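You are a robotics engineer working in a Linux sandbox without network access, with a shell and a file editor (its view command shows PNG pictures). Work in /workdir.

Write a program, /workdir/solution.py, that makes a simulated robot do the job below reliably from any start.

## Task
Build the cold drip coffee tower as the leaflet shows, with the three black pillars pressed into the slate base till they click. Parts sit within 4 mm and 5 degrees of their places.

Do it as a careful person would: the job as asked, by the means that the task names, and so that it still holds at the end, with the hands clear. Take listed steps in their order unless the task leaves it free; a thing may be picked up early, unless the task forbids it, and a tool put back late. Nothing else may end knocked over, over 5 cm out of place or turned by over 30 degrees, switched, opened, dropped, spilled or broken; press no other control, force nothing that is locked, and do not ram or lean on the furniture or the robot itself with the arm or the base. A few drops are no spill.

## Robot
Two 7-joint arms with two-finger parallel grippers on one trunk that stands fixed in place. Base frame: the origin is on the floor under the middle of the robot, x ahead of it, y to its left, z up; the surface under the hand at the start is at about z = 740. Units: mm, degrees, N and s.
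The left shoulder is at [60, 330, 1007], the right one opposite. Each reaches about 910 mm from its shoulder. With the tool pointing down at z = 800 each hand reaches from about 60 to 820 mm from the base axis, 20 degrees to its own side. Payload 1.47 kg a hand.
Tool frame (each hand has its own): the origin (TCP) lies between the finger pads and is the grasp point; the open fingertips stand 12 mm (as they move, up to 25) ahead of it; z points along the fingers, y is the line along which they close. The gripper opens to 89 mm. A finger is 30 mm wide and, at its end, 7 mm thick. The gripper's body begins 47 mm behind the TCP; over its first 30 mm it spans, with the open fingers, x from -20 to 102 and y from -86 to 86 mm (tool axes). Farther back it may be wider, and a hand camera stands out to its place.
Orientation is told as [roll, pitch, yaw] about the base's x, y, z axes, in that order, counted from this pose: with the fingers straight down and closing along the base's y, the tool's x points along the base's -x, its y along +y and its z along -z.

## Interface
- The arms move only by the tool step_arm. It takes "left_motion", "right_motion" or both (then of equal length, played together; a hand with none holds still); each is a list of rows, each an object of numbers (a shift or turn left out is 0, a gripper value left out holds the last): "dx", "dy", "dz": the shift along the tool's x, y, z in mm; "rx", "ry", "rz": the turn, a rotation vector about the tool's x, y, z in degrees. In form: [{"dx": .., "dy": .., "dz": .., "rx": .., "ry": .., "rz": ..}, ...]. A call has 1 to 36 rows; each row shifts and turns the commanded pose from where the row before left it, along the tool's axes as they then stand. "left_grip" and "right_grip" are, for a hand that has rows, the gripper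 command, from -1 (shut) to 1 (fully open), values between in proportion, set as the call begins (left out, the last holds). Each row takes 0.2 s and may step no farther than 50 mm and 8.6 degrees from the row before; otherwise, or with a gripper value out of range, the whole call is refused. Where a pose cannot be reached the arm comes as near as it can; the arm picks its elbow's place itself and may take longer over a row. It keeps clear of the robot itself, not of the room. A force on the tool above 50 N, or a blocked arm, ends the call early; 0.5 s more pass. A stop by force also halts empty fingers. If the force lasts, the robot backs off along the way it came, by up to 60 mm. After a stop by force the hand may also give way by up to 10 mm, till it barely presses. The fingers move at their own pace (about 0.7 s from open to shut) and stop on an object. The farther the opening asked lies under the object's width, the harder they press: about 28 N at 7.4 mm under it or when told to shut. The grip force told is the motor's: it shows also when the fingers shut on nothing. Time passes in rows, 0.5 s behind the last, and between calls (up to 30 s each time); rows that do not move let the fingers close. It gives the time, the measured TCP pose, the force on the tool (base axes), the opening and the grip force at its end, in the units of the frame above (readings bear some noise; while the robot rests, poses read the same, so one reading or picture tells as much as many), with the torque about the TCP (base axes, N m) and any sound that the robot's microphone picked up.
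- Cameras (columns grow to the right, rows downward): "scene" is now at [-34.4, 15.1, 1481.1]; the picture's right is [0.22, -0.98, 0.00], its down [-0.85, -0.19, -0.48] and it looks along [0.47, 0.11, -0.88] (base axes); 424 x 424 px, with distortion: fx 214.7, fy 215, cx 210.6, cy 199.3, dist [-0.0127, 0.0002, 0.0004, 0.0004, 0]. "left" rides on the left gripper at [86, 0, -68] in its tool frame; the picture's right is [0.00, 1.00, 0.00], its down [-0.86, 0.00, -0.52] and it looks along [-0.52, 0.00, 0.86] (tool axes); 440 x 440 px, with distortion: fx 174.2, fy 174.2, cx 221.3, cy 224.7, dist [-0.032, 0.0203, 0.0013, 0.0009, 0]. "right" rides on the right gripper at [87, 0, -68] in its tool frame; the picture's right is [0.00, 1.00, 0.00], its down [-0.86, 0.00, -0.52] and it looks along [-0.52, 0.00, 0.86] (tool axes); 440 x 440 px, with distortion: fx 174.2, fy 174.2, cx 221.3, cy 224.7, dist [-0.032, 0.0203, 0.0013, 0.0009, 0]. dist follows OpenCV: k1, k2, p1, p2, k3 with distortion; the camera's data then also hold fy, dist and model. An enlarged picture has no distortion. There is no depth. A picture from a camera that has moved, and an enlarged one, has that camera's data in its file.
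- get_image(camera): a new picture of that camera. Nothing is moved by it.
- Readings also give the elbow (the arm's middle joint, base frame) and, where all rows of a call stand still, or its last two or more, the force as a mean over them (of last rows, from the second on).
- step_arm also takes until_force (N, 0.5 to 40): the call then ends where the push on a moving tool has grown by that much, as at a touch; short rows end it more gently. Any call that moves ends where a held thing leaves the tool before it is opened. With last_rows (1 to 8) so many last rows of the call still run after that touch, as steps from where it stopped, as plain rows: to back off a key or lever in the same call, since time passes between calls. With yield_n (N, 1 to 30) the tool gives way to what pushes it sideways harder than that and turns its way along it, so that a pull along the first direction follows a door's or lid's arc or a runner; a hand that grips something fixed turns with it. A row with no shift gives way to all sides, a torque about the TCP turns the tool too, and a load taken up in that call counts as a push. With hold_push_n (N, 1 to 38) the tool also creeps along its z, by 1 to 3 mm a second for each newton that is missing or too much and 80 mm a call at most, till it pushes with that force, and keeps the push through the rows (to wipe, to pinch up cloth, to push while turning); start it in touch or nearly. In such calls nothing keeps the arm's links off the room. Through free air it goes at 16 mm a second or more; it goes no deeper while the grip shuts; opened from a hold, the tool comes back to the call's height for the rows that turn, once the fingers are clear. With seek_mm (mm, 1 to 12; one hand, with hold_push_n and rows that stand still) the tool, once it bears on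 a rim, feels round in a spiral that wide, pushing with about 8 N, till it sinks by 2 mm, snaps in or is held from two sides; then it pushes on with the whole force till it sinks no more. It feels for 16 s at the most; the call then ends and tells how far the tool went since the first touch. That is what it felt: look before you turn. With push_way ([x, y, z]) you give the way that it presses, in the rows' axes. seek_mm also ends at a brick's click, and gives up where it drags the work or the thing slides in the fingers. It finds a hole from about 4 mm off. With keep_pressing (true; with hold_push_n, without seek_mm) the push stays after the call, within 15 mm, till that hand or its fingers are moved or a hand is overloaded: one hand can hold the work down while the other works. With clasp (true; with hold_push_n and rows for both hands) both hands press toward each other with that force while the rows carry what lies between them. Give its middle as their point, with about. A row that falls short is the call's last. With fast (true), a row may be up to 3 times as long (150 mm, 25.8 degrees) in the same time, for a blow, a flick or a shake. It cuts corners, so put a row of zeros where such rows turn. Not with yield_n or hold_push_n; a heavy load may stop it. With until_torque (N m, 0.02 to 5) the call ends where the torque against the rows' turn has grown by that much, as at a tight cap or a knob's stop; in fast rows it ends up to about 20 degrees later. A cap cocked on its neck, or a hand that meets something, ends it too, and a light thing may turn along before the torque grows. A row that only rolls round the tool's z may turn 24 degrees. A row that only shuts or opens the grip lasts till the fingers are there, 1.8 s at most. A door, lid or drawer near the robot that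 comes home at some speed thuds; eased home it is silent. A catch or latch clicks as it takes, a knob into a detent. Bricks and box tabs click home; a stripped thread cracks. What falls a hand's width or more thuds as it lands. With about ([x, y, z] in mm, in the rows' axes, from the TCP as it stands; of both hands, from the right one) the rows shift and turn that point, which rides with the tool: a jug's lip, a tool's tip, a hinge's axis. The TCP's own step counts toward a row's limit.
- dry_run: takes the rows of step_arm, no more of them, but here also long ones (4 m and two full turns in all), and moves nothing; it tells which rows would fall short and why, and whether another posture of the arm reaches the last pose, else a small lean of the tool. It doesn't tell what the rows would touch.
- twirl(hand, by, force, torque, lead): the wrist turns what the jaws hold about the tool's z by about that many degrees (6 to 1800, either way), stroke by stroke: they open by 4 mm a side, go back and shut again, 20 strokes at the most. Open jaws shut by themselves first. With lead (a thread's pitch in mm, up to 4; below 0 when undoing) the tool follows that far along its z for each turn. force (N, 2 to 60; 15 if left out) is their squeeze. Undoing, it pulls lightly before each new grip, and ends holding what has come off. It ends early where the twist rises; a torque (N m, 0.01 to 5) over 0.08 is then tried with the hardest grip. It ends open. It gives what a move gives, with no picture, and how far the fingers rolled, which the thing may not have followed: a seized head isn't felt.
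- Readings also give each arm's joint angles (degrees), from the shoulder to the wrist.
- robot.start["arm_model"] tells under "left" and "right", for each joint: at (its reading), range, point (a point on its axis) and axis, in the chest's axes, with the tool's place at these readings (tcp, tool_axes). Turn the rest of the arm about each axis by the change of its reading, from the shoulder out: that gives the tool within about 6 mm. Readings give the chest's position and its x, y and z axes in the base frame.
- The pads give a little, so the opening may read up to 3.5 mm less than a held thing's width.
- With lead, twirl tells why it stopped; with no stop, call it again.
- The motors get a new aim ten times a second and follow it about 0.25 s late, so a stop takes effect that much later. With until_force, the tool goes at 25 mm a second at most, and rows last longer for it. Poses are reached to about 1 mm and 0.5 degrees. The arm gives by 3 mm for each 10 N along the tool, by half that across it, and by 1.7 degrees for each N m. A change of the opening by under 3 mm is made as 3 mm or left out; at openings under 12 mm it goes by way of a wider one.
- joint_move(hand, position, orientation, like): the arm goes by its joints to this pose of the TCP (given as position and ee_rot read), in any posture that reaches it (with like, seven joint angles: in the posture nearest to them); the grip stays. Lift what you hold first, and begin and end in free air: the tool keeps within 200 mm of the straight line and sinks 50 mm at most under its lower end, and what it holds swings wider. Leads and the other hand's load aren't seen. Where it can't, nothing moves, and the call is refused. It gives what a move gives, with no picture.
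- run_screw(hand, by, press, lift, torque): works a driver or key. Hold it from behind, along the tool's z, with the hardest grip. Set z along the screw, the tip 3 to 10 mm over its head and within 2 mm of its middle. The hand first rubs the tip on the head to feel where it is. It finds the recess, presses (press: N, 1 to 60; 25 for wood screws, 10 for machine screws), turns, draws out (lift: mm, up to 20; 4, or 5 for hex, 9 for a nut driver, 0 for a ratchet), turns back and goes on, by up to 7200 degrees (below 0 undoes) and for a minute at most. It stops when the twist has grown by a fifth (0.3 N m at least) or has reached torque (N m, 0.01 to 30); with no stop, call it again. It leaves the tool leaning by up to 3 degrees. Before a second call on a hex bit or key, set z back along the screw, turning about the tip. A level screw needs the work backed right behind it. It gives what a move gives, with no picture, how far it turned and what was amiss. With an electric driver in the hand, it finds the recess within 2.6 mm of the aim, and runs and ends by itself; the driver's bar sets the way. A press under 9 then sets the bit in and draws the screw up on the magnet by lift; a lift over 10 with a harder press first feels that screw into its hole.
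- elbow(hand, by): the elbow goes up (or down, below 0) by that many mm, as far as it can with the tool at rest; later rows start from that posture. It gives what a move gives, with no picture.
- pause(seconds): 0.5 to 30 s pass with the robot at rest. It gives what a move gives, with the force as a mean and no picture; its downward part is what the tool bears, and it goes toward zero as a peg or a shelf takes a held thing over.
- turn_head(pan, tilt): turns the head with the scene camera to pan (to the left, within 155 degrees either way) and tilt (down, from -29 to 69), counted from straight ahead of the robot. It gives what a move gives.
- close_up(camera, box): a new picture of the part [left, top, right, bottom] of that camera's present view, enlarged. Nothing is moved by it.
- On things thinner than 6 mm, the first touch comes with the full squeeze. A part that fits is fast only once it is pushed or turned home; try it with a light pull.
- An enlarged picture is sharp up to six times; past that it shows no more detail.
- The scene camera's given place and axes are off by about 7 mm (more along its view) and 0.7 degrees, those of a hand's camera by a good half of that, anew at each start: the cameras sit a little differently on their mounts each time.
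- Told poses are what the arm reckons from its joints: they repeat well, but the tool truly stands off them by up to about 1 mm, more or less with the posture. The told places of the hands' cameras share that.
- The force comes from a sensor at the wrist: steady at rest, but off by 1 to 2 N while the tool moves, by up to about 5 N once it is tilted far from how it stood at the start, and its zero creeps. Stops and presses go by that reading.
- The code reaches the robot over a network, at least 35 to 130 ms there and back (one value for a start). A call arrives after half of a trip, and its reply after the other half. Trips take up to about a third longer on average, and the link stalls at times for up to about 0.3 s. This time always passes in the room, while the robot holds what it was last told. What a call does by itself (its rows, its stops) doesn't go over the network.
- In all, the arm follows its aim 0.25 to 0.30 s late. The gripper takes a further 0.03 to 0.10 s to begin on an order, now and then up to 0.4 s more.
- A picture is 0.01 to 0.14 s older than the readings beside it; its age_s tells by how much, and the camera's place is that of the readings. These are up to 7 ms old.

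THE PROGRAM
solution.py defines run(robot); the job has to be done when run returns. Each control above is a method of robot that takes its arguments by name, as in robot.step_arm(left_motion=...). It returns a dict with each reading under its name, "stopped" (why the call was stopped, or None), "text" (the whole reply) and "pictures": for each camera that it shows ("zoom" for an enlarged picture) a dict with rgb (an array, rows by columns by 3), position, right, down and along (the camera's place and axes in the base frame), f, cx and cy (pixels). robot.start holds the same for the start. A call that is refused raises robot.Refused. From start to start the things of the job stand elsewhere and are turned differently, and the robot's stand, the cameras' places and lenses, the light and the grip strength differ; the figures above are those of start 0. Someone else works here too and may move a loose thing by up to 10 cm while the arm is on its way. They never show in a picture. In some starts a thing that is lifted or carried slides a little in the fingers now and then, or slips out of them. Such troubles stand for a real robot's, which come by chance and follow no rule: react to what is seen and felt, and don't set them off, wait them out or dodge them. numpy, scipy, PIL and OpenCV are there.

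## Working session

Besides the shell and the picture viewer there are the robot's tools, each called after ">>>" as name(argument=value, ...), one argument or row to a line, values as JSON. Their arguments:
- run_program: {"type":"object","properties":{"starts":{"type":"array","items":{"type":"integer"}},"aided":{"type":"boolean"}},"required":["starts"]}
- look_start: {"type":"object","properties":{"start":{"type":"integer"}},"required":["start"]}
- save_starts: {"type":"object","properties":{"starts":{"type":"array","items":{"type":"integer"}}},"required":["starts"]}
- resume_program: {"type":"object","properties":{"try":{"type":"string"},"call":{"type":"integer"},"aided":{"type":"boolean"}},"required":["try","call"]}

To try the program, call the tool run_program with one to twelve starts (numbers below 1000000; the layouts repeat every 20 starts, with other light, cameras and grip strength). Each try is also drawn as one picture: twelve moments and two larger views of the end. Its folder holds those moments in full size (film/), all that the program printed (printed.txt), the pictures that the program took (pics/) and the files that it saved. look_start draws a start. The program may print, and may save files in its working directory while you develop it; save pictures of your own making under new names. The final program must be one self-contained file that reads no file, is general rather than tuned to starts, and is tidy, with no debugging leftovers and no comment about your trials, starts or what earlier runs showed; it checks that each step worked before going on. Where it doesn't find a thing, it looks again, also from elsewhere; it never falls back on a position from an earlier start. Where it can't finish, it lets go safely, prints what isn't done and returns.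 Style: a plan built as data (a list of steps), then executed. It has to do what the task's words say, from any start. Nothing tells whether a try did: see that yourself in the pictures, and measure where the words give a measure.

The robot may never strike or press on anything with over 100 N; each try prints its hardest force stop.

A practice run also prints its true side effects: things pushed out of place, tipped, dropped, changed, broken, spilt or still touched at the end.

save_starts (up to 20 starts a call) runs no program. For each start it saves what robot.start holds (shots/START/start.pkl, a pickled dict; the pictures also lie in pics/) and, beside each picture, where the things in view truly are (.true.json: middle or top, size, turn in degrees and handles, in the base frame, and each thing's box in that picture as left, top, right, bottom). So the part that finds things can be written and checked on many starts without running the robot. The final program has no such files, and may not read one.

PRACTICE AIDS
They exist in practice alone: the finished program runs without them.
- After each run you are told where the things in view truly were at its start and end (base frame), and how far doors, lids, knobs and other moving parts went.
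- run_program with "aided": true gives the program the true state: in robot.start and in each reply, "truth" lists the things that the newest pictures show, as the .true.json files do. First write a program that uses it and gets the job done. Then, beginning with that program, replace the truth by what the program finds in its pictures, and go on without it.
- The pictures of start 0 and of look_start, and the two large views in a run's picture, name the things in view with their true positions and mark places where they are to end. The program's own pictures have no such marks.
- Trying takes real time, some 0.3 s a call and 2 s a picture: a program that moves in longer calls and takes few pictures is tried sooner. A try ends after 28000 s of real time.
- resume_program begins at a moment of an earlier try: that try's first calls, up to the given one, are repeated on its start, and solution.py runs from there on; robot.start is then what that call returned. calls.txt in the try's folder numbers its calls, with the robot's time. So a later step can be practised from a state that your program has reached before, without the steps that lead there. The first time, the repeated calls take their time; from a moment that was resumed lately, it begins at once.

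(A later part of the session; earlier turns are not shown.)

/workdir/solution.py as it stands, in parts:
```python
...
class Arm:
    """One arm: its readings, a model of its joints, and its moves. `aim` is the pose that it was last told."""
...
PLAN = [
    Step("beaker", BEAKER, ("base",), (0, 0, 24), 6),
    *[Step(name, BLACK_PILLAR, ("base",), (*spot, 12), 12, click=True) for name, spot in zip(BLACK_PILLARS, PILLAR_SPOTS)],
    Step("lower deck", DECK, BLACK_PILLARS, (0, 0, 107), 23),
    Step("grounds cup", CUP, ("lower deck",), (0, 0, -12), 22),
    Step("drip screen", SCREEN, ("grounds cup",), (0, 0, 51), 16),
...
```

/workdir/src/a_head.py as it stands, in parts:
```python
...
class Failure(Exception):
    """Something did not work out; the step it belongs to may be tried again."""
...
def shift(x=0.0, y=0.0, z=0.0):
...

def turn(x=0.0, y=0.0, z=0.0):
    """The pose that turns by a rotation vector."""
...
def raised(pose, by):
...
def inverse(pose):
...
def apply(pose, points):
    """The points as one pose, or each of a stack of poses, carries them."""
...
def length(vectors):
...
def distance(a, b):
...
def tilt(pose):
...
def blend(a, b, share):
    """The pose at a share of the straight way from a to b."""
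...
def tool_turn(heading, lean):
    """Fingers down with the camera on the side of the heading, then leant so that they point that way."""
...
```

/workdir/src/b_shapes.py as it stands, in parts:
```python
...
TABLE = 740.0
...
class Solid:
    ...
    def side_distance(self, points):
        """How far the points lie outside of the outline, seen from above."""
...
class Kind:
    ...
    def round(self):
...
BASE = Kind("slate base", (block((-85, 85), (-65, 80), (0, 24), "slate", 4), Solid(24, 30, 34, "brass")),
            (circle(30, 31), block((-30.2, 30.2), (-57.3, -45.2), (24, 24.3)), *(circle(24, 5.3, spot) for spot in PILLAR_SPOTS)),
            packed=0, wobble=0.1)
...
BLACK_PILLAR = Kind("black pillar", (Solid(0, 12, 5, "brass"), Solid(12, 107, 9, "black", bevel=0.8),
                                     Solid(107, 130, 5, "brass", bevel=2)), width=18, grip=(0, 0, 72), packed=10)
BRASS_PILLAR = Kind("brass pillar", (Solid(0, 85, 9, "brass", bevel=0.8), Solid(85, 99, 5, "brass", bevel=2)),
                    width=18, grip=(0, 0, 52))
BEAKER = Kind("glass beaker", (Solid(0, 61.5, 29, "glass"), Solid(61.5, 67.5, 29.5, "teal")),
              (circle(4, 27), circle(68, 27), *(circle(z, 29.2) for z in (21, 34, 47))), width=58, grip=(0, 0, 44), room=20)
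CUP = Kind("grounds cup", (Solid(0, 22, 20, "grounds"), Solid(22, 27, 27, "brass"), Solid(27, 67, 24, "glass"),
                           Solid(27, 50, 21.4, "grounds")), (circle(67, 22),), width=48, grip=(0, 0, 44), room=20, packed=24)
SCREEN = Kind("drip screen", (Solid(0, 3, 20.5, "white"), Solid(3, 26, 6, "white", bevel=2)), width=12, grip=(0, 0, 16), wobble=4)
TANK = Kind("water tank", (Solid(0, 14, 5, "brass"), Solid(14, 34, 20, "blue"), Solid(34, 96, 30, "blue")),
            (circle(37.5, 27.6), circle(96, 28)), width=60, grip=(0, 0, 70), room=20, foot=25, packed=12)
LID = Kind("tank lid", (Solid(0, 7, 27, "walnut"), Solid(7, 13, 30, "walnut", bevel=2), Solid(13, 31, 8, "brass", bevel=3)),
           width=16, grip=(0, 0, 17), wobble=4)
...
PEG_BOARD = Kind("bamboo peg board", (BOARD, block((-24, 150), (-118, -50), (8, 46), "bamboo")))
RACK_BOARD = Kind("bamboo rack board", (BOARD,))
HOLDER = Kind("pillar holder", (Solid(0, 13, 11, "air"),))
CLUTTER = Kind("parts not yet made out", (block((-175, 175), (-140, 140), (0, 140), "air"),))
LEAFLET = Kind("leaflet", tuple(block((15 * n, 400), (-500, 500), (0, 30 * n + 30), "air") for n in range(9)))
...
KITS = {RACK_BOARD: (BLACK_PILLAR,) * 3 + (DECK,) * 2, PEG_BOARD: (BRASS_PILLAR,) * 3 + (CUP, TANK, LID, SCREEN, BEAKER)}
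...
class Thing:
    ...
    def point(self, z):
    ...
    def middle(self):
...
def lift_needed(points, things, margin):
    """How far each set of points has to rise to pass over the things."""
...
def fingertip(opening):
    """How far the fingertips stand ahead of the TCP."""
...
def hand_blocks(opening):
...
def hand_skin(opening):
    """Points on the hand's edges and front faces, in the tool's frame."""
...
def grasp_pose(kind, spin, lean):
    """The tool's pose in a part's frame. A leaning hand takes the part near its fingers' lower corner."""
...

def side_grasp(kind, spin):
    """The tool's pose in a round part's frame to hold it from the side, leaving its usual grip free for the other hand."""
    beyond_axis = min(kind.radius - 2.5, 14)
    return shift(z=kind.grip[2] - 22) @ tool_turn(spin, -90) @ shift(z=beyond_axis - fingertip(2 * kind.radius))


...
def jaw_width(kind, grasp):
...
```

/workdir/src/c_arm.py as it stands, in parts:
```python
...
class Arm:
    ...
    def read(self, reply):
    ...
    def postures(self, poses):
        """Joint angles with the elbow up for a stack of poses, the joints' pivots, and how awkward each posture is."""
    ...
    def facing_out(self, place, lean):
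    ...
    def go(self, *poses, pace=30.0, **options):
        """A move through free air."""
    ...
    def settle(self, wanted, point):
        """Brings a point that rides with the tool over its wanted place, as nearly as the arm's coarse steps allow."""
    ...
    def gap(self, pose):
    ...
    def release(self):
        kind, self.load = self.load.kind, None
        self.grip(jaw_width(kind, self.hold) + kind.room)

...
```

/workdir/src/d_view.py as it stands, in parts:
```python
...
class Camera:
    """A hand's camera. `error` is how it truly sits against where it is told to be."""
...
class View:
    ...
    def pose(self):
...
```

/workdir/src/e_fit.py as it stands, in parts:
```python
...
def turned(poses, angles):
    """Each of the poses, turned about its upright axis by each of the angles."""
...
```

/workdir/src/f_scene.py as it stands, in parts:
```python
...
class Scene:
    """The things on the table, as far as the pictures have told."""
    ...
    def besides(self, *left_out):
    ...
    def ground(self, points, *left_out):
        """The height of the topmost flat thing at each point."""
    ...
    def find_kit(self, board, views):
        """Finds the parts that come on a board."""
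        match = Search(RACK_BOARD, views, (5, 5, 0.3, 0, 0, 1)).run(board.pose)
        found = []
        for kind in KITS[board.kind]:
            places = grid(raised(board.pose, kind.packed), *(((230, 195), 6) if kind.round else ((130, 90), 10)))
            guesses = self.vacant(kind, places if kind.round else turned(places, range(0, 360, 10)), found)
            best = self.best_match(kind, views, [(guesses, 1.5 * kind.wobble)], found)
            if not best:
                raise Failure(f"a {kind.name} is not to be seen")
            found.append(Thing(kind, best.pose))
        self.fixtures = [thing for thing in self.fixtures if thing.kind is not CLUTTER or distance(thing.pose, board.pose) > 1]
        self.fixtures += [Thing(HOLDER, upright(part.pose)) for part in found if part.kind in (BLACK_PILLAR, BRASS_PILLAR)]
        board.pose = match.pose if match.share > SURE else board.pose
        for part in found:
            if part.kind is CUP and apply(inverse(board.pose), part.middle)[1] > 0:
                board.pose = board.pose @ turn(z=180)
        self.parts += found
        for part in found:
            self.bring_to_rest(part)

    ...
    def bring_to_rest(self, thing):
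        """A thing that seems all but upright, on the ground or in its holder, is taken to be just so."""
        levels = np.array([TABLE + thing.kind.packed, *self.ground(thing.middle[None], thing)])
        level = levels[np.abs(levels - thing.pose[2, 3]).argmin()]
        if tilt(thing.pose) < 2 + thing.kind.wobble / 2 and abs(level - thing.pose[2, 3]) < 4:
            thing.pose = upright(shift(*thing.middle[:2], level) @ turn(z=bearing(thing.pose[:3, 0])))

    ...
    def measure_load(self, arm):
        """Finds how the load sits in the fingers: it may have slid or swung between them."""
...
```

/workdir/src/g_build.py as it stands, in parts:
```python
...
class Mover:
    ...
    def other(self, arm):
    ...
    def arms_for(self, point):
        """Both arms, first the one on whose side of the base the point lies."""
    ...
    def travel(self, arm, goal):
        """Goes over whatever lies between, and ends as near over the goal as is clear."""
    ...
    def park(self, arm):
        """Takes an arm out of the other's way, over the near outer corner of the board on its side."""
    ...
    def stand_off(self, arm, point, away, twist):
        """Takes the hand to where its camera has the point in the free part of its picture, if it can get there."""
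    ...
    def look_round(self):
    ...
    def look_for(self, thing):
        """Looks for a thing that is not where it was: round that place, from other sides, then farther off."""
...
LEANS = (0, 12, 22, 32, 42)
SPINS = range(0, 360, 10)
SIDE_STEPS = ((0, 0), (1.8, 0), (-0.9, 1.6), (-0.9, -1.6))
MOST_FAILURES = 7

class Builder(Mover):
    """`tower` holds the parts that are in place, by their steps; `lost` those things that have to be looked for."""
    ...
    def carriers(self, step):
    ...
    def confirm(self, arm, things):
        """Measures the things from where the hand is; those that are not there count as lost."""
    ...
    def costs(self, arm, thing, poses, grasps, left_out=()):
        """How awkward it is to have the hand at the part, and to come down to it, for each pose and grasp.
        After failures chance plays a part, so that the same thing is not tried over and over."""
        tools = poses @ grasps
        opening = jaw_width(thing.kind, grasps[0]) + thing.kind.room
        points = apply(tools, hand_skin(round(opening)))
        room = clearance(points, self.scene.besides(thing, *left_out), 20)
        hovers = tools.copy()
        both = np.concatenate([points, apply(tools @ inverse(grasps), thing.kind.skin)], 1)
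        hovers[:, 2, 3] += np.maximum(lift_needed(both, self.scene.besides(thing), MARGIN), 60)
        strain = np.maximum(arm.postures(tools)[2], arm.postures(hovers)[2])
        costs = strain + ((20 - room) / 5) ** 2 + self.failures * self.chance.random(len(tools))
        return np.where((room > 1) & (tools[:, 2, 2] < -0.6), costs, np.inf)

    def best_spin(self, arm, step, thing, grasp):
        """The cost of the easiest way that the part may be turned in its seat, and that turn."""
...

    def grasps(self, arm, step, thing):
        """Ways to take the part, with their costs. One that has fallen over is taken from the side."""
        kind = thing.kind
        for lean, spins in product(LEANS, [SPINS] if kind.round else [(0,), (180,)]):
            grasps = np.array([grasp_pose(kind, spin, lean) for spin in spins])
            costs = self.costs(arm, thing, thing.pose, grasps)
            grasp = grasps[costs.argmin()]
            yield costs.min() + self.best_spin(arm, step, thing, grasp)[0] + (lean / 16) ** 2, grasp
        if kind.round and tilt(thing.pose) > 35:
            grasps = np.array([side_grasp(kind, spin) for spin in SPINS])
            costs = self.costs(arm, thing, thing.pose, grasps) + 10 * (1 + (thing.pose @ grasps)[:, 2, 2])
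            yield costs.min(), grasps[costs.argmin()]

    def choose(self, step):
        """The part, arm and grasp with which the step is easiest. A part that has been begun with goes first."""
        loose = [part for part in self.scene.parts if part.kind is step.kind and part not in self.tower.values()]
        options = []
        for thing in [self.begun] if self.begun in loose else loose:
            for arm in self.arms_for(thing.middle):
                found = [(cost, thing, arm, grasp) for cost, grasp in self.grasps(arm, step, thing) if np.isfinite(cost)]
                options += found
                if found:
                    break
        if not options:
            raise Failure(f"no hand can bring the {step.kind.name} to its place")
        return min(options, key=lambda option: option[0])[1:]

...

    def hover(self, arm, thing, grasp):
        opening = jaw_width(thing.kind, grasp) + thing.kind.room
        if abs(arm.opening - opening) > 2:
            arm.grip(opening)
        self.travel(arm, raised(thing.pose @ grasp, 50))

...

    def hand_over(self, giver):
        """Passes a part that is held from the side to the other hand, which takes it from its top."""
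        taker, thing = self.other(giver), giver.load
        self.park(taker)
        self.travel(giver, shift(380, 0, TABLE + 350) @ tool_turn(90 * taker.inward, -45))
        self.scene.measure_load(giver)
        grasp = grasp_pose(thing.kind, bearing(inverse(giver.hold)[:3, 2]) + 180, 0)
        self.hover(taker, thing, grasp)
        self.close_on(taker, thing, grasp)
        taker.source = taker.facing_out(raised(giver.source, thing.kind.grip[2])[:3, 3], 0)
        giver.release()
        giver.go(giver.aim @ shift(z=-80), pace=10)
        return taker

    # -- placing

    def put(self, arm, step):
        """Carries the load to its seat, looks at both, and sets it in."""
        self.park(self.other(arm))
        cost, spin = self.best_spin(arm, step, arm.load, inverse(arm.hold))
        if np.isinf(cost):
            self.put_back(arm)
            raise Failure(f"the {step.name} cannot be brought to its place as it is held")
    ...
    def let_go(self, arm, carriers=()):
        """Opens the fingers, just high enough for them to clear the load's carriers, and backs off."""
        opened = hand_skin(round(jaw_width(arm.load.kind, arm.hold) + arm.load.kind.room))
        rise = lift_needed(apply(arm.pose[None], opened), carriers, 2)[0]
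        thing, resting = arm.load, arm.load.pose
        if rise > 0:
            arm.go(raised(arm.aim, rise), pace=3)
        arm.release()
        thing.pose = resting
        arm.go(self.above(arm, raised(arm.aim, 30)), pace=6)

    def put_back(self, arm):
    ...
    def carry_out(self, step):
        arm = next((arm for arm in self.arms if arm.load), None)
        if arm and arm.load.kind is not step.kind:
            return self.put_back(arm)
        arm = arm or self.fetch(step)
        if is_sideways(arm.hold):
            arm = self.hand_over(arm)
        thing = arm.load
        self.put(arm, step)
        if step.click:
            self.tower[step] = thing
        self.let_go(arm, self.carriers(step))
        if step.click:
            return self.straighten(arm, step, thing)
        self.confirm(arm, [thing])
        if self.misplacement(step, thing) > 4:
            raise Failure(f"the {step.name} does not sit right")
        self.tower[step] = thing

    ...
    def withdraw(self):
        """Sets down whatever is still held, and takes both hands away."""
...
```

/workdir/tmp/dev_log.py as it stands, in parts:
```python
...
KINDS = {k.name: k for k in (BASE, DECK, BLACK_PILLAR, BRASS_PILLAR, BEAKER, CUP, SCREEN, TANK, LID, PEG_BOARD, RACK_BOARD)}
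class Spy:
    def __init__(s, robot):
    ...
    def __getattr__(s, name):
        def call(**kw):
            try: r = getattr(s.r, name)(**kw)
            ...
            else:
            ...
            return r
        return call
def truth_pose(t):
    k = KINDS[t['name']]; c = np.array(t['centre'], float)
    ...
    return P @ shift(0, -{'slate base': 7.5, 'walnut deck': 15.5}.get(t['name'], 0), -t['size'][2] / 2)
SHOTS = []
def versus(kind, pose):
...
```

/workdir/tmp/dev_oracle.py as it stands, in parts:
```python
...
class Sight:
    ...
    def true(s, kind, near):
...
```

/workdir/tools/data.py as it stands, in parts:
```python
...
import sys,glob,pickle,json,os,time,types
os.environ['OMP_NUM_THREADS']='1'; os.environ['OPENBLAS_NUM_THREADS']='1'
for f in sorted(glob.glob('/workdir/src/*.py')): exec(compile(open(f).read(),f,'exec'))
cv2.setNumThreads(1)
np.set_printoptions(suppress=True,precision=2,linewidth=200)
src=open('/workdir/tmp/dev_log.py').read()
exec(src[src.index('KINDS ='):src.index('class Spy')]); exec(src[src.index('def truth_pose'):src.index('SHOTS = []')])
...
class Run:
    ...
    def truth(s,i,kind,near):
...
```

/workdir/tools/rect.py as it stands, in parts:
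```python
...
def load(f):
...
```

```bash
cd /workdir && python3 - <<'E'
def sub(path, old, new, count=1):
    s=open(path).read(); assert old in s, (path, old); open(path,'w').write(s.replace(old,new,count))
F='src/f_scene.py'
sub(F,'''        level = levels[np.abs(levels - thing.pose[2, 3]).argmin()]''','''        level = levels[(np.abs(levels - thing.pose[2, 3]) + (0, 1.5)).argmin()]''')
sub(F,'''(5, 5, 0.3, 0, 0, 1)''','''(5, 5, 0, 0, 0, 1)''')
E
cat > tools/mock.py <<'E'
"""Offline check of the planner: ideal robot, truth as sight. mock.py [fall] starts..."""
import sys,glob,pickle,json,os,time
os.environ['OMP_NUM_THREADS']='1'; os.environ['OPENBLAS_NUM_THREADS']='1'
for f in sorted(glob.glob('/workdir/src/*.py')): exec(compile(open(f).read(),f,'exec'))
src=open('/workdir/tmp/dev_log.py').read()
exec(src[src.index('KINDS ='):src.index('class Spy')]); exec(src[src.index('def truth_pose'):src.index('SHOTS = []')])
FALL=sys.argv[1]=='fall'
class Mock:
    Refused=KeyError
    def __init__(s,n):
        s.start=pickle.load(open(f'/workdir/shots/{n}/start.pkl','rb'))
        s.truth=[t for f in sorted(glob.glob(f'/workdir/shots/{n}/pics/*.true.json')) for t in json.load(open(f))['things']]
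        if not any('rack' in t['name'] for t in s.truth):
            c=[t for t in s.truth if 'peg' in t['name']][0]['centre']; s.truth.append(dict(name='bamboo rack board',centre=[c[0],c[1]+530,751],size=[250,320,22],yaw=-90,tilt=0))
        s.things=[]
        for t in s.truth:
            if t['name'] in KINDS:
                P=truth_pose(t)
                if not any(x.kind.name==t['name'] and distance(x.pose,P)<30 for x in s.things): s.things.append(Thing(KINDS[t['name']],P))
ST={}
Camera.look=lambda s,p:1
def ff(s,v):
    T=R.things; s.base=[t for t in T if t.kind is BASE][0]; s.boards=[t for t in T if t.kind in KITS]
    c=np.mean([b.pose for b in s.boards],0)[:3,3]
    s.fixtures=[Thing(LEAFLET,shift(175)@shift(*c)),*(Thing(CLUTTER,b.pose) for b in s.boards)]
def fk(s,board,v):
    if len(v)<2: ST['bad'].append('kit views')
    s.parts+=[t for t in R.things if t.kind in KITS[board.kind]]
    s.fixtures=[t for t in s.fixtures if t.kind is not CLUTTER or distance(t.pose,board.pose)>1]
def cal(s,v):
    if len(v)<4: ST['bad'].append('calib views')
Scene.find_furniture=ff; Scene.find_kit=fk; Scene.calibrate=cal; Scene.measure=lambda *a:[]; Scene.measure_load=lambda *a:None
def fa(s,t,v,c):
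    if len(v)<2: ST['bad'].append('find views')
    return True
Scene.find_again=fa
def move(s,*poses,pace=30.,**o):
    rows=s.rows(poses,pace); ST['t']+=len(rows)*.2+.8
    way=np.array([blend(a,b,k) for a,b in zip([s.aim,*poses],poses) for k in (.5,1)])
    q,p,strain=s.postures(way)
    ST['stretch']=max(ST['stretch'],length(p[:,5]-s.shoulder).max()); ST['j6']=min(ST['j6'],q[:,5].min()); ST['j7']=max(ST['j7'],abs(q[:,6]).max()); ST['j5']=max(ST['j5'],abs(q[:,4]).max())
    if np.isinf(strain).any(): ST['bad'].append((ST['step'],s.side,way[np.isinf(strain)][0][:3,3].round().tolist(),q[np.isinf(strain)][0].round().tolist()))
    s.aim=s.pose=poses[-1]; s.joints=q[-1]
    if s.load: s.load.pose=s.pose@s.hold
Arm.move=move
def grip(s,o): s.opening=o or ST['w']; ST['t']+=1.2
Arm.grip=grip; Arm.rest=lambda s:None
Arm.swing_to=lambda s,p:(setattr(s,'aim',p),setattr(s,'pose',p))
Builder.lower=Builder.press_home=lambda s,arm,seated:(arm.move(seated,pace=1.2),True)[1]
_c=Builder.close_on
def close_on(s,arm,thing,grasp):
    ST['w']=jaw_width(thing.kind,grasp)
    ST['out'].append(f"{thing.kind.name.split()[-1][:3]}:{arm.side[0]}{180-tilt(grasp):.0f}"); _c(s,arm,thing,grasp)
Builder.close_on=close_on
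for n in map(int,sys.argv[1+FALL:]):
    ST.update(t=0,stretch=0,j6=180,j7=0,j5=0,bad=[],out=[],step='look'); t0=time.time(); rng=np.random.default_rng(n)
    R=Mock(n); b=Builder(R)
    try:
        b.look_round()
        for step in PLAN:
            ST['step']=step.name
            if FALL and step.kind.round:
                t=[p for p in b.scene.parts if p.kind is step.kind and p not in b.tower.values()][0]; b.begun=t; k=t.kind; old=t.pose
                for _ in range(200):
                    c=old[:3,3]+rng.uniform(-100,100,3); t.pose=shift(*c)@turn(z=rng.uniform(0,360))@turn(y={LID:139,SCREEN:122}.get(k,90))@shift(z=-k.height/2)
                    pts=apply(t.pose,k.skin); g=b.scene.ground(t.middle[None],t)[0]; t.pose=raised(t.pose,g-pts[:,2].min())
                    if lift_needed(apply(t.pose[None],k.skin),b.scene.besides(t),0)[0]<1: break
                b.look_for(t)
                try: b.choose(step)
                except Failure: ST['out'].append('NOGRASP'); t.pose=old
            b.carry_out(step)
        b.withdraw()
    except Failure as e: print('   FAIL',e)
    print(n,' '.join(ST['out']),*[f"{k}={ST[k]:.0f}" for k in ('t','stretch','j5','j6','j7')],f'cpu{time.time()-t0:.0f}',ST['bad'][:3],flush=True)
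E
(python3 tools/mock.py 0 2 4 6 8 10 12 14 16 18 > tmp/o0.txt 2>&1 & python3 tools/mock.py 1 3 5 7 9 11 13 15 17 19 > tmp/o1.txt 2>&1; wait); cat tmp/o0.txt tmp/o1.txt
```

```text
0 bea:r12 pil:l0 pil:l0 pil:l0 dec:l0 cup:r12 scr:r12 pil:r22 pil:r12 pil:r12 dec:l0 tan:r22 lid:r22 t=432 stretch=610 j5=27 j6=31 j7=165 cpu35 []
2 bea:r22 pil:l0 pil:l0 pil:l12 dec:l0 cup:r22 scr:r22 pil:r12 pil:r32 pil:r32 dec:l12 tan:r32 lid:r32 t=427 stretch=619 j5=41 j6=26 j7=161 cpu34 []
4 bea:r0 pil:l0 pil:l0 pil:l0 dec:l0 cup:r0 scr:r0 pil:r0 pil:r0 pil:r0 dec:l0 tan:r0 lid:r12 t=431 stretch=573 j5=14 j6=30 j7=158 cpu32 []
6 bea:r12 pil:l0 pil:l0 pil:l12 dec:l0 cup:r12 scr:r12 pil:r32 pil:r12 pil:r12 dec:l0 tan:r22 lid:r32 t=428 stretch=618 j5=37 j6=33 j7=164 cpu31 []
8 bea:r0 pil:l0 pil:l0 pil:l0 dec:l0 cup:r0 scr:r0 pil:r0 pil:r0 pil:r12 dec:l0 tan:r12 lid:r12 t=431 stretch=591 j5=16 j6=30 j7=159 cpu34 []
10 bea:r12 pil:l0 pil:l0 pil:l12 dec:l0 cup:r12 scr:r12 pil:r0 pil:r22 pil:r22 dec:l0 tan:r22 lid:r22 t=430 stretch=607 j5=28 j6=36 j7=166 cpu36 []
12 bea:r0 pil:l0 pil:l0 pil:l0 dec:l0 cup:r0 scr:r0 pil:r0 pil:r12 pil:r0 dec:l0 tan:r12 lid:r12 t=452 stretch=618 j5=16 j6=31 j7=162 cpu27 []
14 bea:r0 pil:l0 pil:l0 pil:l0 dec:l0 cup:r0 scr:r0 pil:r0 pil:r0 pil:r0 dec:l0 tan:r0 lid:r12 t=436 stretch=591 j5=15 j6=30 j7=160 cpu32 []
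16 bea:r0 pil:l0 pil:l0 pil:l0 dec:l0 cup:r12 scr:r12 pil:r12 pil:r22 pil:r0 dec:l0 tan:r22 lid:r22 t=434 stretch=607 j5=27 j6=33 j7=165 cpu35 []
18 bea:r12 pil:l0 pil:l0 pil:l0 dec:l0 cup:r22 scr:r22 pil:r12 pil:r32 pil:r32 dec:l0 tan:r22 lid:r32 t=434 stretch=614 j5=41 j6=28 j7=161 cpu36 []
1 bea:r12 pil:l0 pil:l0 pil:l0 dec:l0 cup:r22 scr:r22 pil:r22 pil:r32 pil:r12 dec:l0 tan:r32 lid:r32 t=430 stretch=615 j5=41 j6=31 j7=159 cpu35 []
3 bea:r12 pil:l0 pil:l0 pil:l0 dec:l0 cup:r12 scr:r12 pil:r12 pil:r22 pil:r12 dec:l0 tan:r12 lid:r22 t=429 stretch=609 j5=28 j6=34 j7=168 cpu36 []
5 bea:r12 pil:l0 pil:l0 pil:l0 dec:l0 cup:r12 scr:r12 pil:r0 pil:r22 pil:r22 dec:l0 tan:r22 lid:r22 t=447 stretch=597 j5=26 j6=31 j7=165 cpu33 []
7 bea:r12 pil:l0 pil:l0 pil:l0 dec:l0 cup:r12 scr:r22 pil:r22 pil:r22 pil:r12 dec:l0 tan:r22 lid:r22 t=444 stretch=611 j5=28 j6=32 j7=170 cpu33 []
9 bea:r0 pil:l0 pil:l0 pil:l0 dec:l0 cup:r0 scr:r0 pil:r0 pil:r0 pil:r0 dec:l0 tan:r0 lid:r0 t=443 stretch=601 j5=8 j6=30 j7=161 cpu34 []
11 bea:r0 pil:l0 pil:l0 pil:l0 dec:l0 cup:r0 scr:r0 pil:r0 pil:r12 pil:r12 dec:l0 tan:r12 lid:r12 t=437 stretch=599 j5=15 j6=30 j7=159 cpu37 []
13 bea:r12 pil:l0 pil:l0 pil:l0 dec:l0 cup:r12 scr:r12 pil:r22 pil:r12 pil:r22 dec:l0 tan:r22 lid:r32 t=426 stretch=625 j5=38 j6=34 j7=167 cpu25 []
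15 bea:r12 pil:l0 pil:l0 pil:l0 dec:l0 cup:r22 scr:r22 pil:r32 pil:r22 pil:r12 dec:l0 tan:r32 lid:r32 t=427 stretch=614 j5=41 j6=34 j7=158 cpu36 []
17 bea:r12 pil:l0 pil:l0 pil:l0 dec:l0 cup:r0 scr:r0 pil:r0 pil:r0 pil:r0 dec:l0 tan:r0 lid:r0 t=449 stretch=599 j5=16 j6=28 j7=164 cpu34 []
19 bea:r0 pil:l0 pil:l0 pil:l0 dec:l0 cup:r0 scr:r0 pil:r12 pil:r0 pil:r12 dec:l0 tan:r12 lid:r12 t=443 stretch=628 j5=17 j6=33 j7=172 cpu35 []
```

```bash
cd /workdir && python3 - <<'E'
def sub(path, old, new, count=1):
    s=open(path).read(); assert old in s, (path, old); open(path,'w').write(s.replace(old,new,count))
G='src/g_build.py'
sub(G,'''    def hand_over(self, giver):''','''    def hand_over(self, giver, step):''')
sub(G,'''self.hand_over(arm)''','''self.hand_over(arm, step)''')
sub(G,'''        self.park(taker)
        self.travel(giver, shift(380, 0, TABLE + 350) @ tool_turn(90 * taker.inward, -45))
''','''        lean = min(LEANS, key=lambda lean: self.placing_cost(taker, step, thing, grasp_pose(thing.kind, 0, lean)))
        self.park(taker)
        self.travel(giver, shift(380, 0, TABLE + 350) @ tool_turn(90 * taker.inward, -45 - lean / 2))
''')
sub(G,'''+ 180, 0)
        self.hover(taker''','''+ 180, lean)
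        self.hover(taker''')
sub(G,'''    def grasps(self''','''    def placing_cost(self, arm, step, thing, grasp):
        return self.best_spin(arm, step, thing, grasp)[0] + ((180 - tilt(grasp)) / 16) ** 2

    def grasps(self''')
sub(G,'''costs.min() + self.best_spin(arm, step, thing, grasp)[0] + (lean / 16) ** 2, grasp''','''costs.min() + self.placing_cost(arm, step, thing, grasp), grasp''')
sub(G,'''raised(giver.source, thing.kind.grip[2])[:3, 3], 0)''','''raised(giver.source, thing.kind.grip[2])[:3, 3], lean)''')
E
(python3 tools/mock.py fall 0 2 4 6 8 10 > tmp/o0.txt 2>&1 & python3 tools/mock.py fall 1 3 5 7 9 15 > tmp/o1.txt 2>&1; wait); cat tmp/o0.txt tmp/o1.txt
```

```text
0 NOGRASP bea:r12 pil:l90 pil:r22 pil:l90 pil:r12 pil:l90 pil:r0 dec:l0 NOGRASP cup:r12 NOGRASP scr:r12 NOGRASP pil:r22 pil:r90 pil:l0 NOGRASP pil:r12 dec:l0 tan:r90 tan:l0 lid:r90 lid:l0 t=658 stretch=610 j5=81 j6=12 j7=165 cpu64 []
2 NOGRASP bea:r22 NOGRASP pil:l0 pil:l90 pil:r32 pil:l90 pil:r32 dec:l0 NOGRASP cup:r22 NOGRASP scr:r22 NOGRASP pil:r12 pil:r90 pil:l0 NOGRASP pil:r32 dec:l12 NOGRASP tan:r32 lid:r90 lid:l0 t=599 stretch=627 j5=71 j6=11 j7=161 cpu66 []
4 NOGRASP bea:r0 pil:l90 pil:r0 NOGRASP pil:l0 NOGRASP pil:l0 dec:l0 cup:r90 cup:l0 NOGRASP scr:r0 pil:r90 pil:l0 pil:r90 pil:l0 pil:r90 pil:l0 dec:l0 NOGRASP tan:r0 lid:r90 lid:l0 t=630 stretch=596 j5=128 j6=-12 j7=158 cpu63 [('lid', 'right', [354.0, -255.0, 927.0], [13.0, -60.0, 0.0, 180.0, 9.0, 29.0, -0.0]), ('lid', 'right', [371.0, -221.0, 842.0], [42.0, -24.0, 0.0, 172.0, 73.0, -11.0, -72.0])]
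6 NOGRASP bea:r12 pil:l90 pil:r22 pil:l90 pil:r12 pil:l90 pil:r12 dec:l0 cup:r90 cup:l0 NOGRASP scr:r12 NOGRASP pil:r32 NOGRASP pil:r12 pil:r90 pil:l0 dec:l0 NOGRASP tan:r22 lid:r90 lid:l12 t=634 stretch=646 j5=133 j6=19 j7=164 cpu60 [('third brass pillar', 'right', [693.0, -68.0, 938.0], [20.0, 54.0, 0.0, 41.0, 7.0, 86.0, -53.0])]
8 bea:r90 bea:l0 NOGRASP pil:l0 NOGRASP pil:l0 pil:l90 pil:r0 dec:l0 NOGRASP cup:r0 NOGRASP scr:r0 pil:r90 pil:l0 pil:r90 pil:l0 pil:r90 pil:l0 dec:l0 tan:r90 tan:l0 lid:r90 lid:l0 t=647 stretch=596 j5=62 j6=30 j7=160 cpu56 []
10 NOGRASP bea:r12 NOGRASP pil:l0 pil:l90 pil:r22 pil:l90 pil:r22 dec:l0 cup:r42 NOGRASP scr:r12 pil:r90 pil:l0 pil:r90 pil:l0 pil:r90 pil:l0 dec:l0 NOGRASP tan:r22 lid:r90 lid:l12 t=635 stretch=638 j5=64 j6=20 j7=166 cpu54 []
1 NOGRASP bea:r12 NOGRASP pil:l0 pil:l90 pil:r32 pil:l90 pil:r12 dec:l0 cup:r90 cup:l0 scr:r90 scr:l0 pil:r90 pil:l0 pil:r90 pil:l0 NOGRASP pil:r12 dec:l0 tan:r90 tan:l0 lid:r90 lid:l0 t=715 stretch=618 j5=92 j6=6 j7=159 cpu65 []
3 NOGRASP bea:r12 pil:l90 pil:r0 pil:l90 pil:r12 pil:l90 pil:r0 dec:l0 NOGRASP cup:r12 NOGRASP scr:r12 pil:r90 pil:l12 pil:r90 pil:l0 NOGRASP pil:r12 dec:l0 tan:r90 tan:l12 lid:r90 lid:l12 t=670 stretch=615 j5=57 j6=27 j7=171 cpu67 []
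5 NOGRASP bea:r12 pil:l90 pil:r0 pil:l90 pil:r22 pil:l90 pil:r12 dec:l0 cup:r90 cup:l0 scr:r90 scr:l0 pil:r90 pil:l0 pil:r90 pil:l0 NOGRASP pil:r22 dec:l0 tan:r90 tan:l0 NOGRASP lid:r22 t=725 stretch=618 j5=64 j6=16 j7=165 cpu67 []
7 bea:r90 bea:l0 pil:l90 pil:r22 pil:l90 pil:r22 pil:l90 pil:r0 dec:l0 cup:r90 cup:l0 NOGRASP scr:r22 NOGRASP pil:r22 NOGRASP pil:r22 pil:r90 pil:l0 dec:l0 tan:r90 tan:l0 lid:r90 lid:l0 t=689 stretch=618 j5=64 j6=18 j7=170 cpu66 []
9 NOGRASP bea:r0 pil:l90 pil:r0 pil:l90 pil:r0 pil:l90 pil:r0 dec:l0 cup:r90 cup:l0 NOGRASP scr:r0 pil:r90 pil:l0 pil:r90 pil:l0 pil:r90 pil:l0 dec:l0 tan:r90 tan:l0 lid:r90 lid:l0 t=719 stretch=577 j5=48 j6=22 j7=161 cpu56 []
15 NOGRASP bea:r12 pil:l90 pil:r32 NOGRASP pil:l0 pil:l90 pil:r12 dec:l0 cup:r90 cup:l0 scr:r90 scr:l0 NOGRASP pil:r32 pil:r90 pil:l0 NOGRASP pil:r12 dec:l0 tan:r90 tan:l0 lid:r90 lid:l12 t=668 stretch=616 j5=71 j6=8 j7=163 cpu64 []
```

```bash
cd /workdir && python3 - <<'E'
def sub(path, old, new, count=1):
    s=open(path).read(); assert old in s, (path, old); open(path,'w').write(s.replace(old,new,count))
B='src/b_shapes.py'; C='src/c_arm.py'; G='src/g_build.py'
s=open(B).read(); s=s[:s.index('def side_grasp')]+'''def side_grasp(kind, spin, lean, lower):
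    """The tool's pose in a round part's frame to hold it from the side, below where it is usually taken."""
    beyond_axis = min(kind.radius - 2.5, 14) - 15 * abs(np.cos(np.radians(lean)))
    depth = beyond_axis / abs(np.sin(np.radians(lean))) - fingertip(2 * kind.radius)
    return shift(z=kind.grip[2] - 23 - lower) @ tool_turn(spin, lean) @ shift(z=depth)


def is_sideways(grasp):
    return tilt(grasp) < 125


def jaw_width(kind, grasp):
    return 2 * kind.radius if is_sideways(grasp) else kind.width


def jaw_opening(kind, grasp):
    return round(jaw_width(kind, grasp) + (14 if is_sideways(grasp) else kind.room))


def room_between_hands(kind, given, grasps):
    """For each grasp, the least room to a hand that holds the part, as the one comes down its axis and the other leaves."""
    giver = hand_skin(jaw_opening(kind, given))
    points = np.vstack([apply(shift(z=-ahead) @ given @ shift(z=-back), giver) for ahead, back in ((0, 0), (35, 0), (0, 50))])
    points = apply(inverse(grasps), points)
    return np.min([np.maximum(solid.side_distance(points), np.maximum(solid.low - points[..., 2], points[..., 2] - solid.high))
                   for solid in hand_blocks(jaw_opening(kind, grasps[0]))], axis=(0, 2))
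'''
open(B,'w').write(s)
sub(C,'self.grip(jaw_width(kind, self.hold) + kind.room)','self.grip(jaw_opening(kind, self.hold))')
sub(G,'''        opening = jaw_width(thing.kind, grasps[0]) + thing.kind.room
        points = apply(tools, hand_skin(round(opening)))''','''        points = apply(tools, hand_skin(jaw_opening(thing.kind, grasps[0])))''')
sub(G,'''        opening = jaw_width(thing.kind, grasp) + thing.kind.room
        if abs''','''        opening = jaw_opening(thing.kind, grasp)
        if abs''')
sub(G,'hand_skin(round(jaw_width(arm.load.kind, arm.hold) + arm.load.kind.room))','hand_skin(jaw_opening(arm.load.kind, arm.hold))')
E
cat > tmp/t12.py <<'E'
exec(open('/workdir/tools/data.py').read())
for k in (BLACK_PILLAR,BRASS_PILLAR,BEAKER,CUP,TANK,LID,SCREEN):
  for lower in (0,15):
    print(k.name[:8],lower,' '.join(f"{L}:"+'/'.join(f"{(room_between_hands(k,side_grasp(k,0,L,lower),np.array([grasp_pose(k,s,l) for s in SPINS]))>3).sum()}" for l in (0,22,32)) for L in (-120,-105,-90,-75,-60,60,75,90,105,120)))
E
python3 tmp/t12.py
```

```text
black pi 0 -120:36/36/36 -105:36/36/36 -90:36/36/36 -75:6/11/9 -60:0/1/3 60:0/0/0 75:3/3/5 90:17/17/17 105:36/36/34 120:36/36/36
black pi 15 -120:36/36/36 -105:36/36/36 -90:36/36/36 -75:36/36/36 -60:15/15/15 60:0/0/7 75:7/13/15 90:26/24/18 105:36/36/36 120:36/36/36
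brass pi 0 -120:36/36/36 -105:36/36/36 -90:36/36/36 -75:6/11/9 -60:0/1/3 60:0/0/0 75:3/3/5 90:17/17/17 105:36/36/34 120:36/36/36
brass pi 15 -120:36/36/36 -105:36/36/36 -90:36/36/36 -75:36/36/36 -60:15/15/15 60:0/0/7 75:7/13/15 90:26/24/18 105:36/36/36 120:36/36/36
glass be 0 -120:36/36/36 -105:36/36/36 -90:36/36/36 -75:18/10/9 -60:0/3/3 60:0/0/0 75:0/0/7 90:9/13/13 105:26/26/17 120:36/36/36
glass be 15 -120:36/36/36 -105:36/36/36 -90:36/36/36 -75:36/36/32 -60:7/7/9 60:0/0/1 75:3/7/7 90:18/16/13 105:36/36/30 120:36/36/36
grounds  0 -120:36/36/36 -105:36/36/36 -90:36/36/36 -75:36/16/13 -60:0/1/3 60:0/0/0 75:3/0/7 90:13/13/15 105:36/28/22 120:36/36/36
grounds  15 -120:36/36/36 -105:36/36/36 -90:36/36/36 -75:36/36/34 -60:11/11/9 60:0/0/3 75:3/9/9 90:22/16/15 105:36/36/30 120:36/36/36
water ta 0 -120:36/36/36 -105:36/36/36 -90:36/36/36 -75:10/8/9 -60:0/3/3 60:0/0/0 75:0/0/7 90:9/13/13 105:26/24/17 120:36/36/36
water ta 15 -120:36/36/36 -105:36/36/36 -90:36/36/36 -75:36/32/30 -60:11/7/9 60:0/0/1 75:3/7/7 90:18/16/13 105:36/36/30 120:36/36/36
tank lid 0 -120:36/36/36 -105:36/36/36 -90:36/36/36 -75:36/28/21 -60:9/13/15 60:0/0/0 75:3/0/11 90:9/13/15 105:36/36/36 120:36/36/36
tank lid 15 -120:36/36/36 -105:36/36/36 -90:36/36/36 -75:36/36/36 -60:11/13/15 60:0/0/1 75:3/9/9 90:18/16/15 105:36/36/36 120:36/36/36
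drip scr 0 -120:36/36/36 -105:36/34/36 -90:36/36/36 -75:36/27/23 -60:2/6/9 60:0/0/0 75:3/1/13 90:13/15/15 105:36/34/36 120:36/36/36
drip scr 15 -120:36/36/36 -105:36/36/36 -90:36/36/36 -75:36/36/36 -60:15/13/15 60:0/0/3 75:5/9/11 90:22/18/15 105:36/36/36 120:36/36/36
```

```bash
cd /workdir && python3 - <<'E'
def sub(path, old, new, count=1):
    s=open(path).read(); assert old in s, (path, old); open(path,'w').write(s.replace(old,new,count))
B='src/b_shapes.py'; C='src/c_arm.py'; G='src/g_build.py'
sub(B,'shift(z=kind.grip[2] - 23 - lower)','shift(z=max(kind.grip[2] - 23 - lower, 2))')
sub(G,'''SPINS = range(0, 360, 10)
''','''SPINS = range(0, 360, 10)
SIDE_GRASPS = (*product((-120, -105, -90, -75, 90, 105, 120), (0, 12)), (-60, 15), (75, 15))
''')
sub(G,'''        if kind.round and tilt(thing.pose) > 35:
            grasps = np.array([side_grasp(kind, spin) for spin in SPINS])
            costs = self.costs(arm, thing, thing.pose, grasps) + 10 * (1 + (thing.pose @ grasps)[:, 2, 2])
            yield costs.min(), grasps[costs.argmin()]
''','''        for lean, lower in SIDE_GRASPS if kind.round and tilt(thing.pose) > 35 else ():
            grasps = np.array([side_grasp(kind, spin, lean, lower) for spin in SPINS])
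            costs = self.costs(arm, thing, thing.pose, grasps) + 10 * (1 + (thing.pose @ grasps)[:, 2, 2])
            yield costs.min() + ((abs(lean) - 90) / 15) ** 2 + lower / 4, grasps[costs.argmin()]
''')
sub(G,'''        for thing in [self.begun] if self.begun in loose else loose:
            for arm in self.arms_for(thing.middle):
                found = [(cost, thing, arm, grasp) for cost, grasp in self.grasps(arm, step, thing) if np.isfinite(cost)]
                options += found
                if found:
                    break
''','''        for thing in loose:
            for arm in self.arms_for(thing.middle):
                found = [(cost + 100 * (thing is not self.begun), thing, arm, grasp)
                         for cost, grasp in self.grasps(arm, step, thing) if np.isfinite(cost)]
                options += found
                if found:
                    break
''')
s=open(G).read()
a=s.index('    def hover('); b=s.index('    # -- placing')
s=s[:a]+'''    def hover(self, arm, thing, grasp, pose):
        opening = jaw_opening(thing.kind, grasp)
        if abs(arm.opening - opening) > 2:
            arm.grip(opening)
        self.travel(arm, pose)

    def close_on(self, arm, thing, grasp, start=None):
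        """Goes to a part from a start, or else from straight above, and shuts the fingers."""
        tool, opening = thing.pose @ grasp, arm.opening
        arm.go(raised(tool, arm.gap(tool)) if start is None else start, pace=8)
        arm.go(tool, pace=5, until_force=6)
        arm.settle(tool, (0, 0, 15))
        off = inverse(arm.pose) @ tool
        arm.grip(0)
        if abs(arm.opening - jaw_width(thing.kind, grasp)) > 4:
            arm.grip(opening)
            raise Failure(f"the fingers missed the {thing.kind.name}")
        arm.load, arm.hold, arm.source = thing, shift(off[0, 3], 0, off[2, 3]) @ inverse(grasp), arm.pose

    def fetch(self, step):
        """Picks up a part for the step, and returns the arm that holds it."""
        thing, arm, grasp = self.choose(step)
        self.begun = thing
        self.park(self.other(arm))
        tops = [carrier.point(carrier.kind.height) for carrier in self.carriers(step)]
        if len(tops) > 1 and self.stand_off(arm, np.mean(tops, 0), 210, 0):
            self.confirm(arm, self.carriers(step))
        self.hover(arm, thing, grasp, raised(thing.pose @ grasp, 50))
        self.confirm(arm, [thing])
        self.scene.bring_to_rest(thing)
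        self.close_on(arm, thing, grasp)
        arm.go(raised(arm.aim, 28), pace=4, until_force=10)
        return arm

    def meeting(self, giver, step):
        """Where a hand best holds out its load, with the top toward the other hand, and that hand's grasp."""
        taker, thing, given = self.other(giver), giver.load, inverse(giver.hold)
        lean = min(LEANS, key=lambda lean: self.placing_cost(taker, step, thing, grasp_pose(thing.kind, 0, lean)))
        grasps = np.array([grasp_pose(thing.kind, spin, lean) for spin in SPINS[::3]])
        room = np.minimum(room_between_hands(thing.kind, given, grasps), 8)
        slanted = np.array([shift(380, 0, TABLE + 350) @ turn(x=slant * taker.inward) for slant in (20, 35, 50, 65)])
        poses = turned(slanted, SPINS[::2])
        costs = np.where(room > 1, (8 - room) ** 2, np.inf)
        for arm, tools in ((giver, poses[:, None] @ given), (taker, poses[:, None] @ grasps)):
            strain = arm.postures(tools.reshape(-1, 4, 4))[2].reshape(len(poses), -1)
            costs = costs + np.where(tools[..., 1, 2] * arm.inward > 0.3, strain, np.inf)
        if np.isinf(costs.min()):
            self.put_back(giver)
            raise Failure(f"the hands cannot pass the {thing.kind.name} between them")
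        pose, grasp = np.unravel_index(costs.argmin(), costs.shape)
        return poses[pose] @ given, grasps[grasp]

    def hand_over(self, giver, step):
        """Passes a part that is held from the side to the other hand, which takes it from its top."""
        taker, thing = self.other(giver), giver.load
        offer, grasp = self.meeting(giver, step)
        self.park(taker)
        self.travel(giver, offer)
        self.scene.measure_load(giver)
        start = thing.pose @ raised(grasp, thing.kind.height - thing.kind.grip[2] + 20)
        self.hover(taker, thing, grasp, start)
        self.close_on(taker, thing, grasp, start)
        taker.source = taker.facing_out(raised(giver.source, thing.kind.grip[2])[:3, 3], 180 - tilt(grasp))
        giver.release()
        giver.go(giver.aim @ shift(z=-100), pace=10)
        return taker

'''+s[b:]
open(G,'w').write(s)
E
python3 tmp/t12.py | tail -4
(python3 tools/mock.py fall 0 2 4 6 8 > tmp/o0.txt 2>&1 & python3 tools/mock.py fall 1 3 5 7 15 > tmp/o1.txt 2>&1; wait); cat tmp/o0.txt tmp/o1.txt
```

```text
tank lid 0 -120:36/36/36 -105:36/36/36 -90:36/36/36 -75:36/28/19 -60:7/11/13 60:0/0/0 75:0/0/7 90:9/13/15 105:36/36/23 120:36/36/36
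tank lid 15 -120:36/36/36 -105:36/36/36 -90:36/36/36 -75:36/28/19 -60:7/11/13 60:0/0/0 75:0/0/7 90:9/13/15 105:36/36/23 120:36/36/36
drip scr 0 -120:14/22/24 -105:10/18/22 -90:10/14/22 -75:10/10/10 -60:0/0/0 60:0/0/0 75:0/0/4 90:0/2/8 105:10/18/18 120:14/22/24
drip scr 15 -120:14/22/24 -105:10/18/22 -90:10/14/22 -75:10/10/10 -60:0/0/0 60:0/0/0 75:0/0/4 90:0/2/8 105:10/18/18 120:14/22/24
Traceback (most recent call last):
  File "/workdir/tools/mock.py", line 71, in <module>
    b.carry_out(step)
    ~~~~~~~~~~~^^^^^^
  File "/workdir/src/g_build.py", line 365, in carry_out
    arm = self.hand_over(arm, step)
  File "/workdir/src/g_build.py", line 269, in hand_over
    self.close_on(taker, thing, grasp, start)
    ~~~~~~~~~~~~~^^^^^^^^^^^^^^^^^^^^^^^^^^^^
TypeError: close_on() takes 4 positional arguments but 5 were given
Traceback (most recent call last):
  File "/workdir/tools/mock.py", line 71, in <module>
    b.carry_out(step)
    ~~~~~~~~~~~^^^^^^
  File "/workdir/src/g_build.py", line 365, in carry_out
    arm = self.hand_over(arm, step)
  File "/workdir/src/g_build.py", line 269, in hand_over
    self.close_on(taker, thing, grasp, start)
    ~~~~~~~~~~~~~^^^^^^^^^^^^^^^^^^^^^^^^^^^^
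TypeError: close_on() takes 4 positional arguments but 5 were given
```

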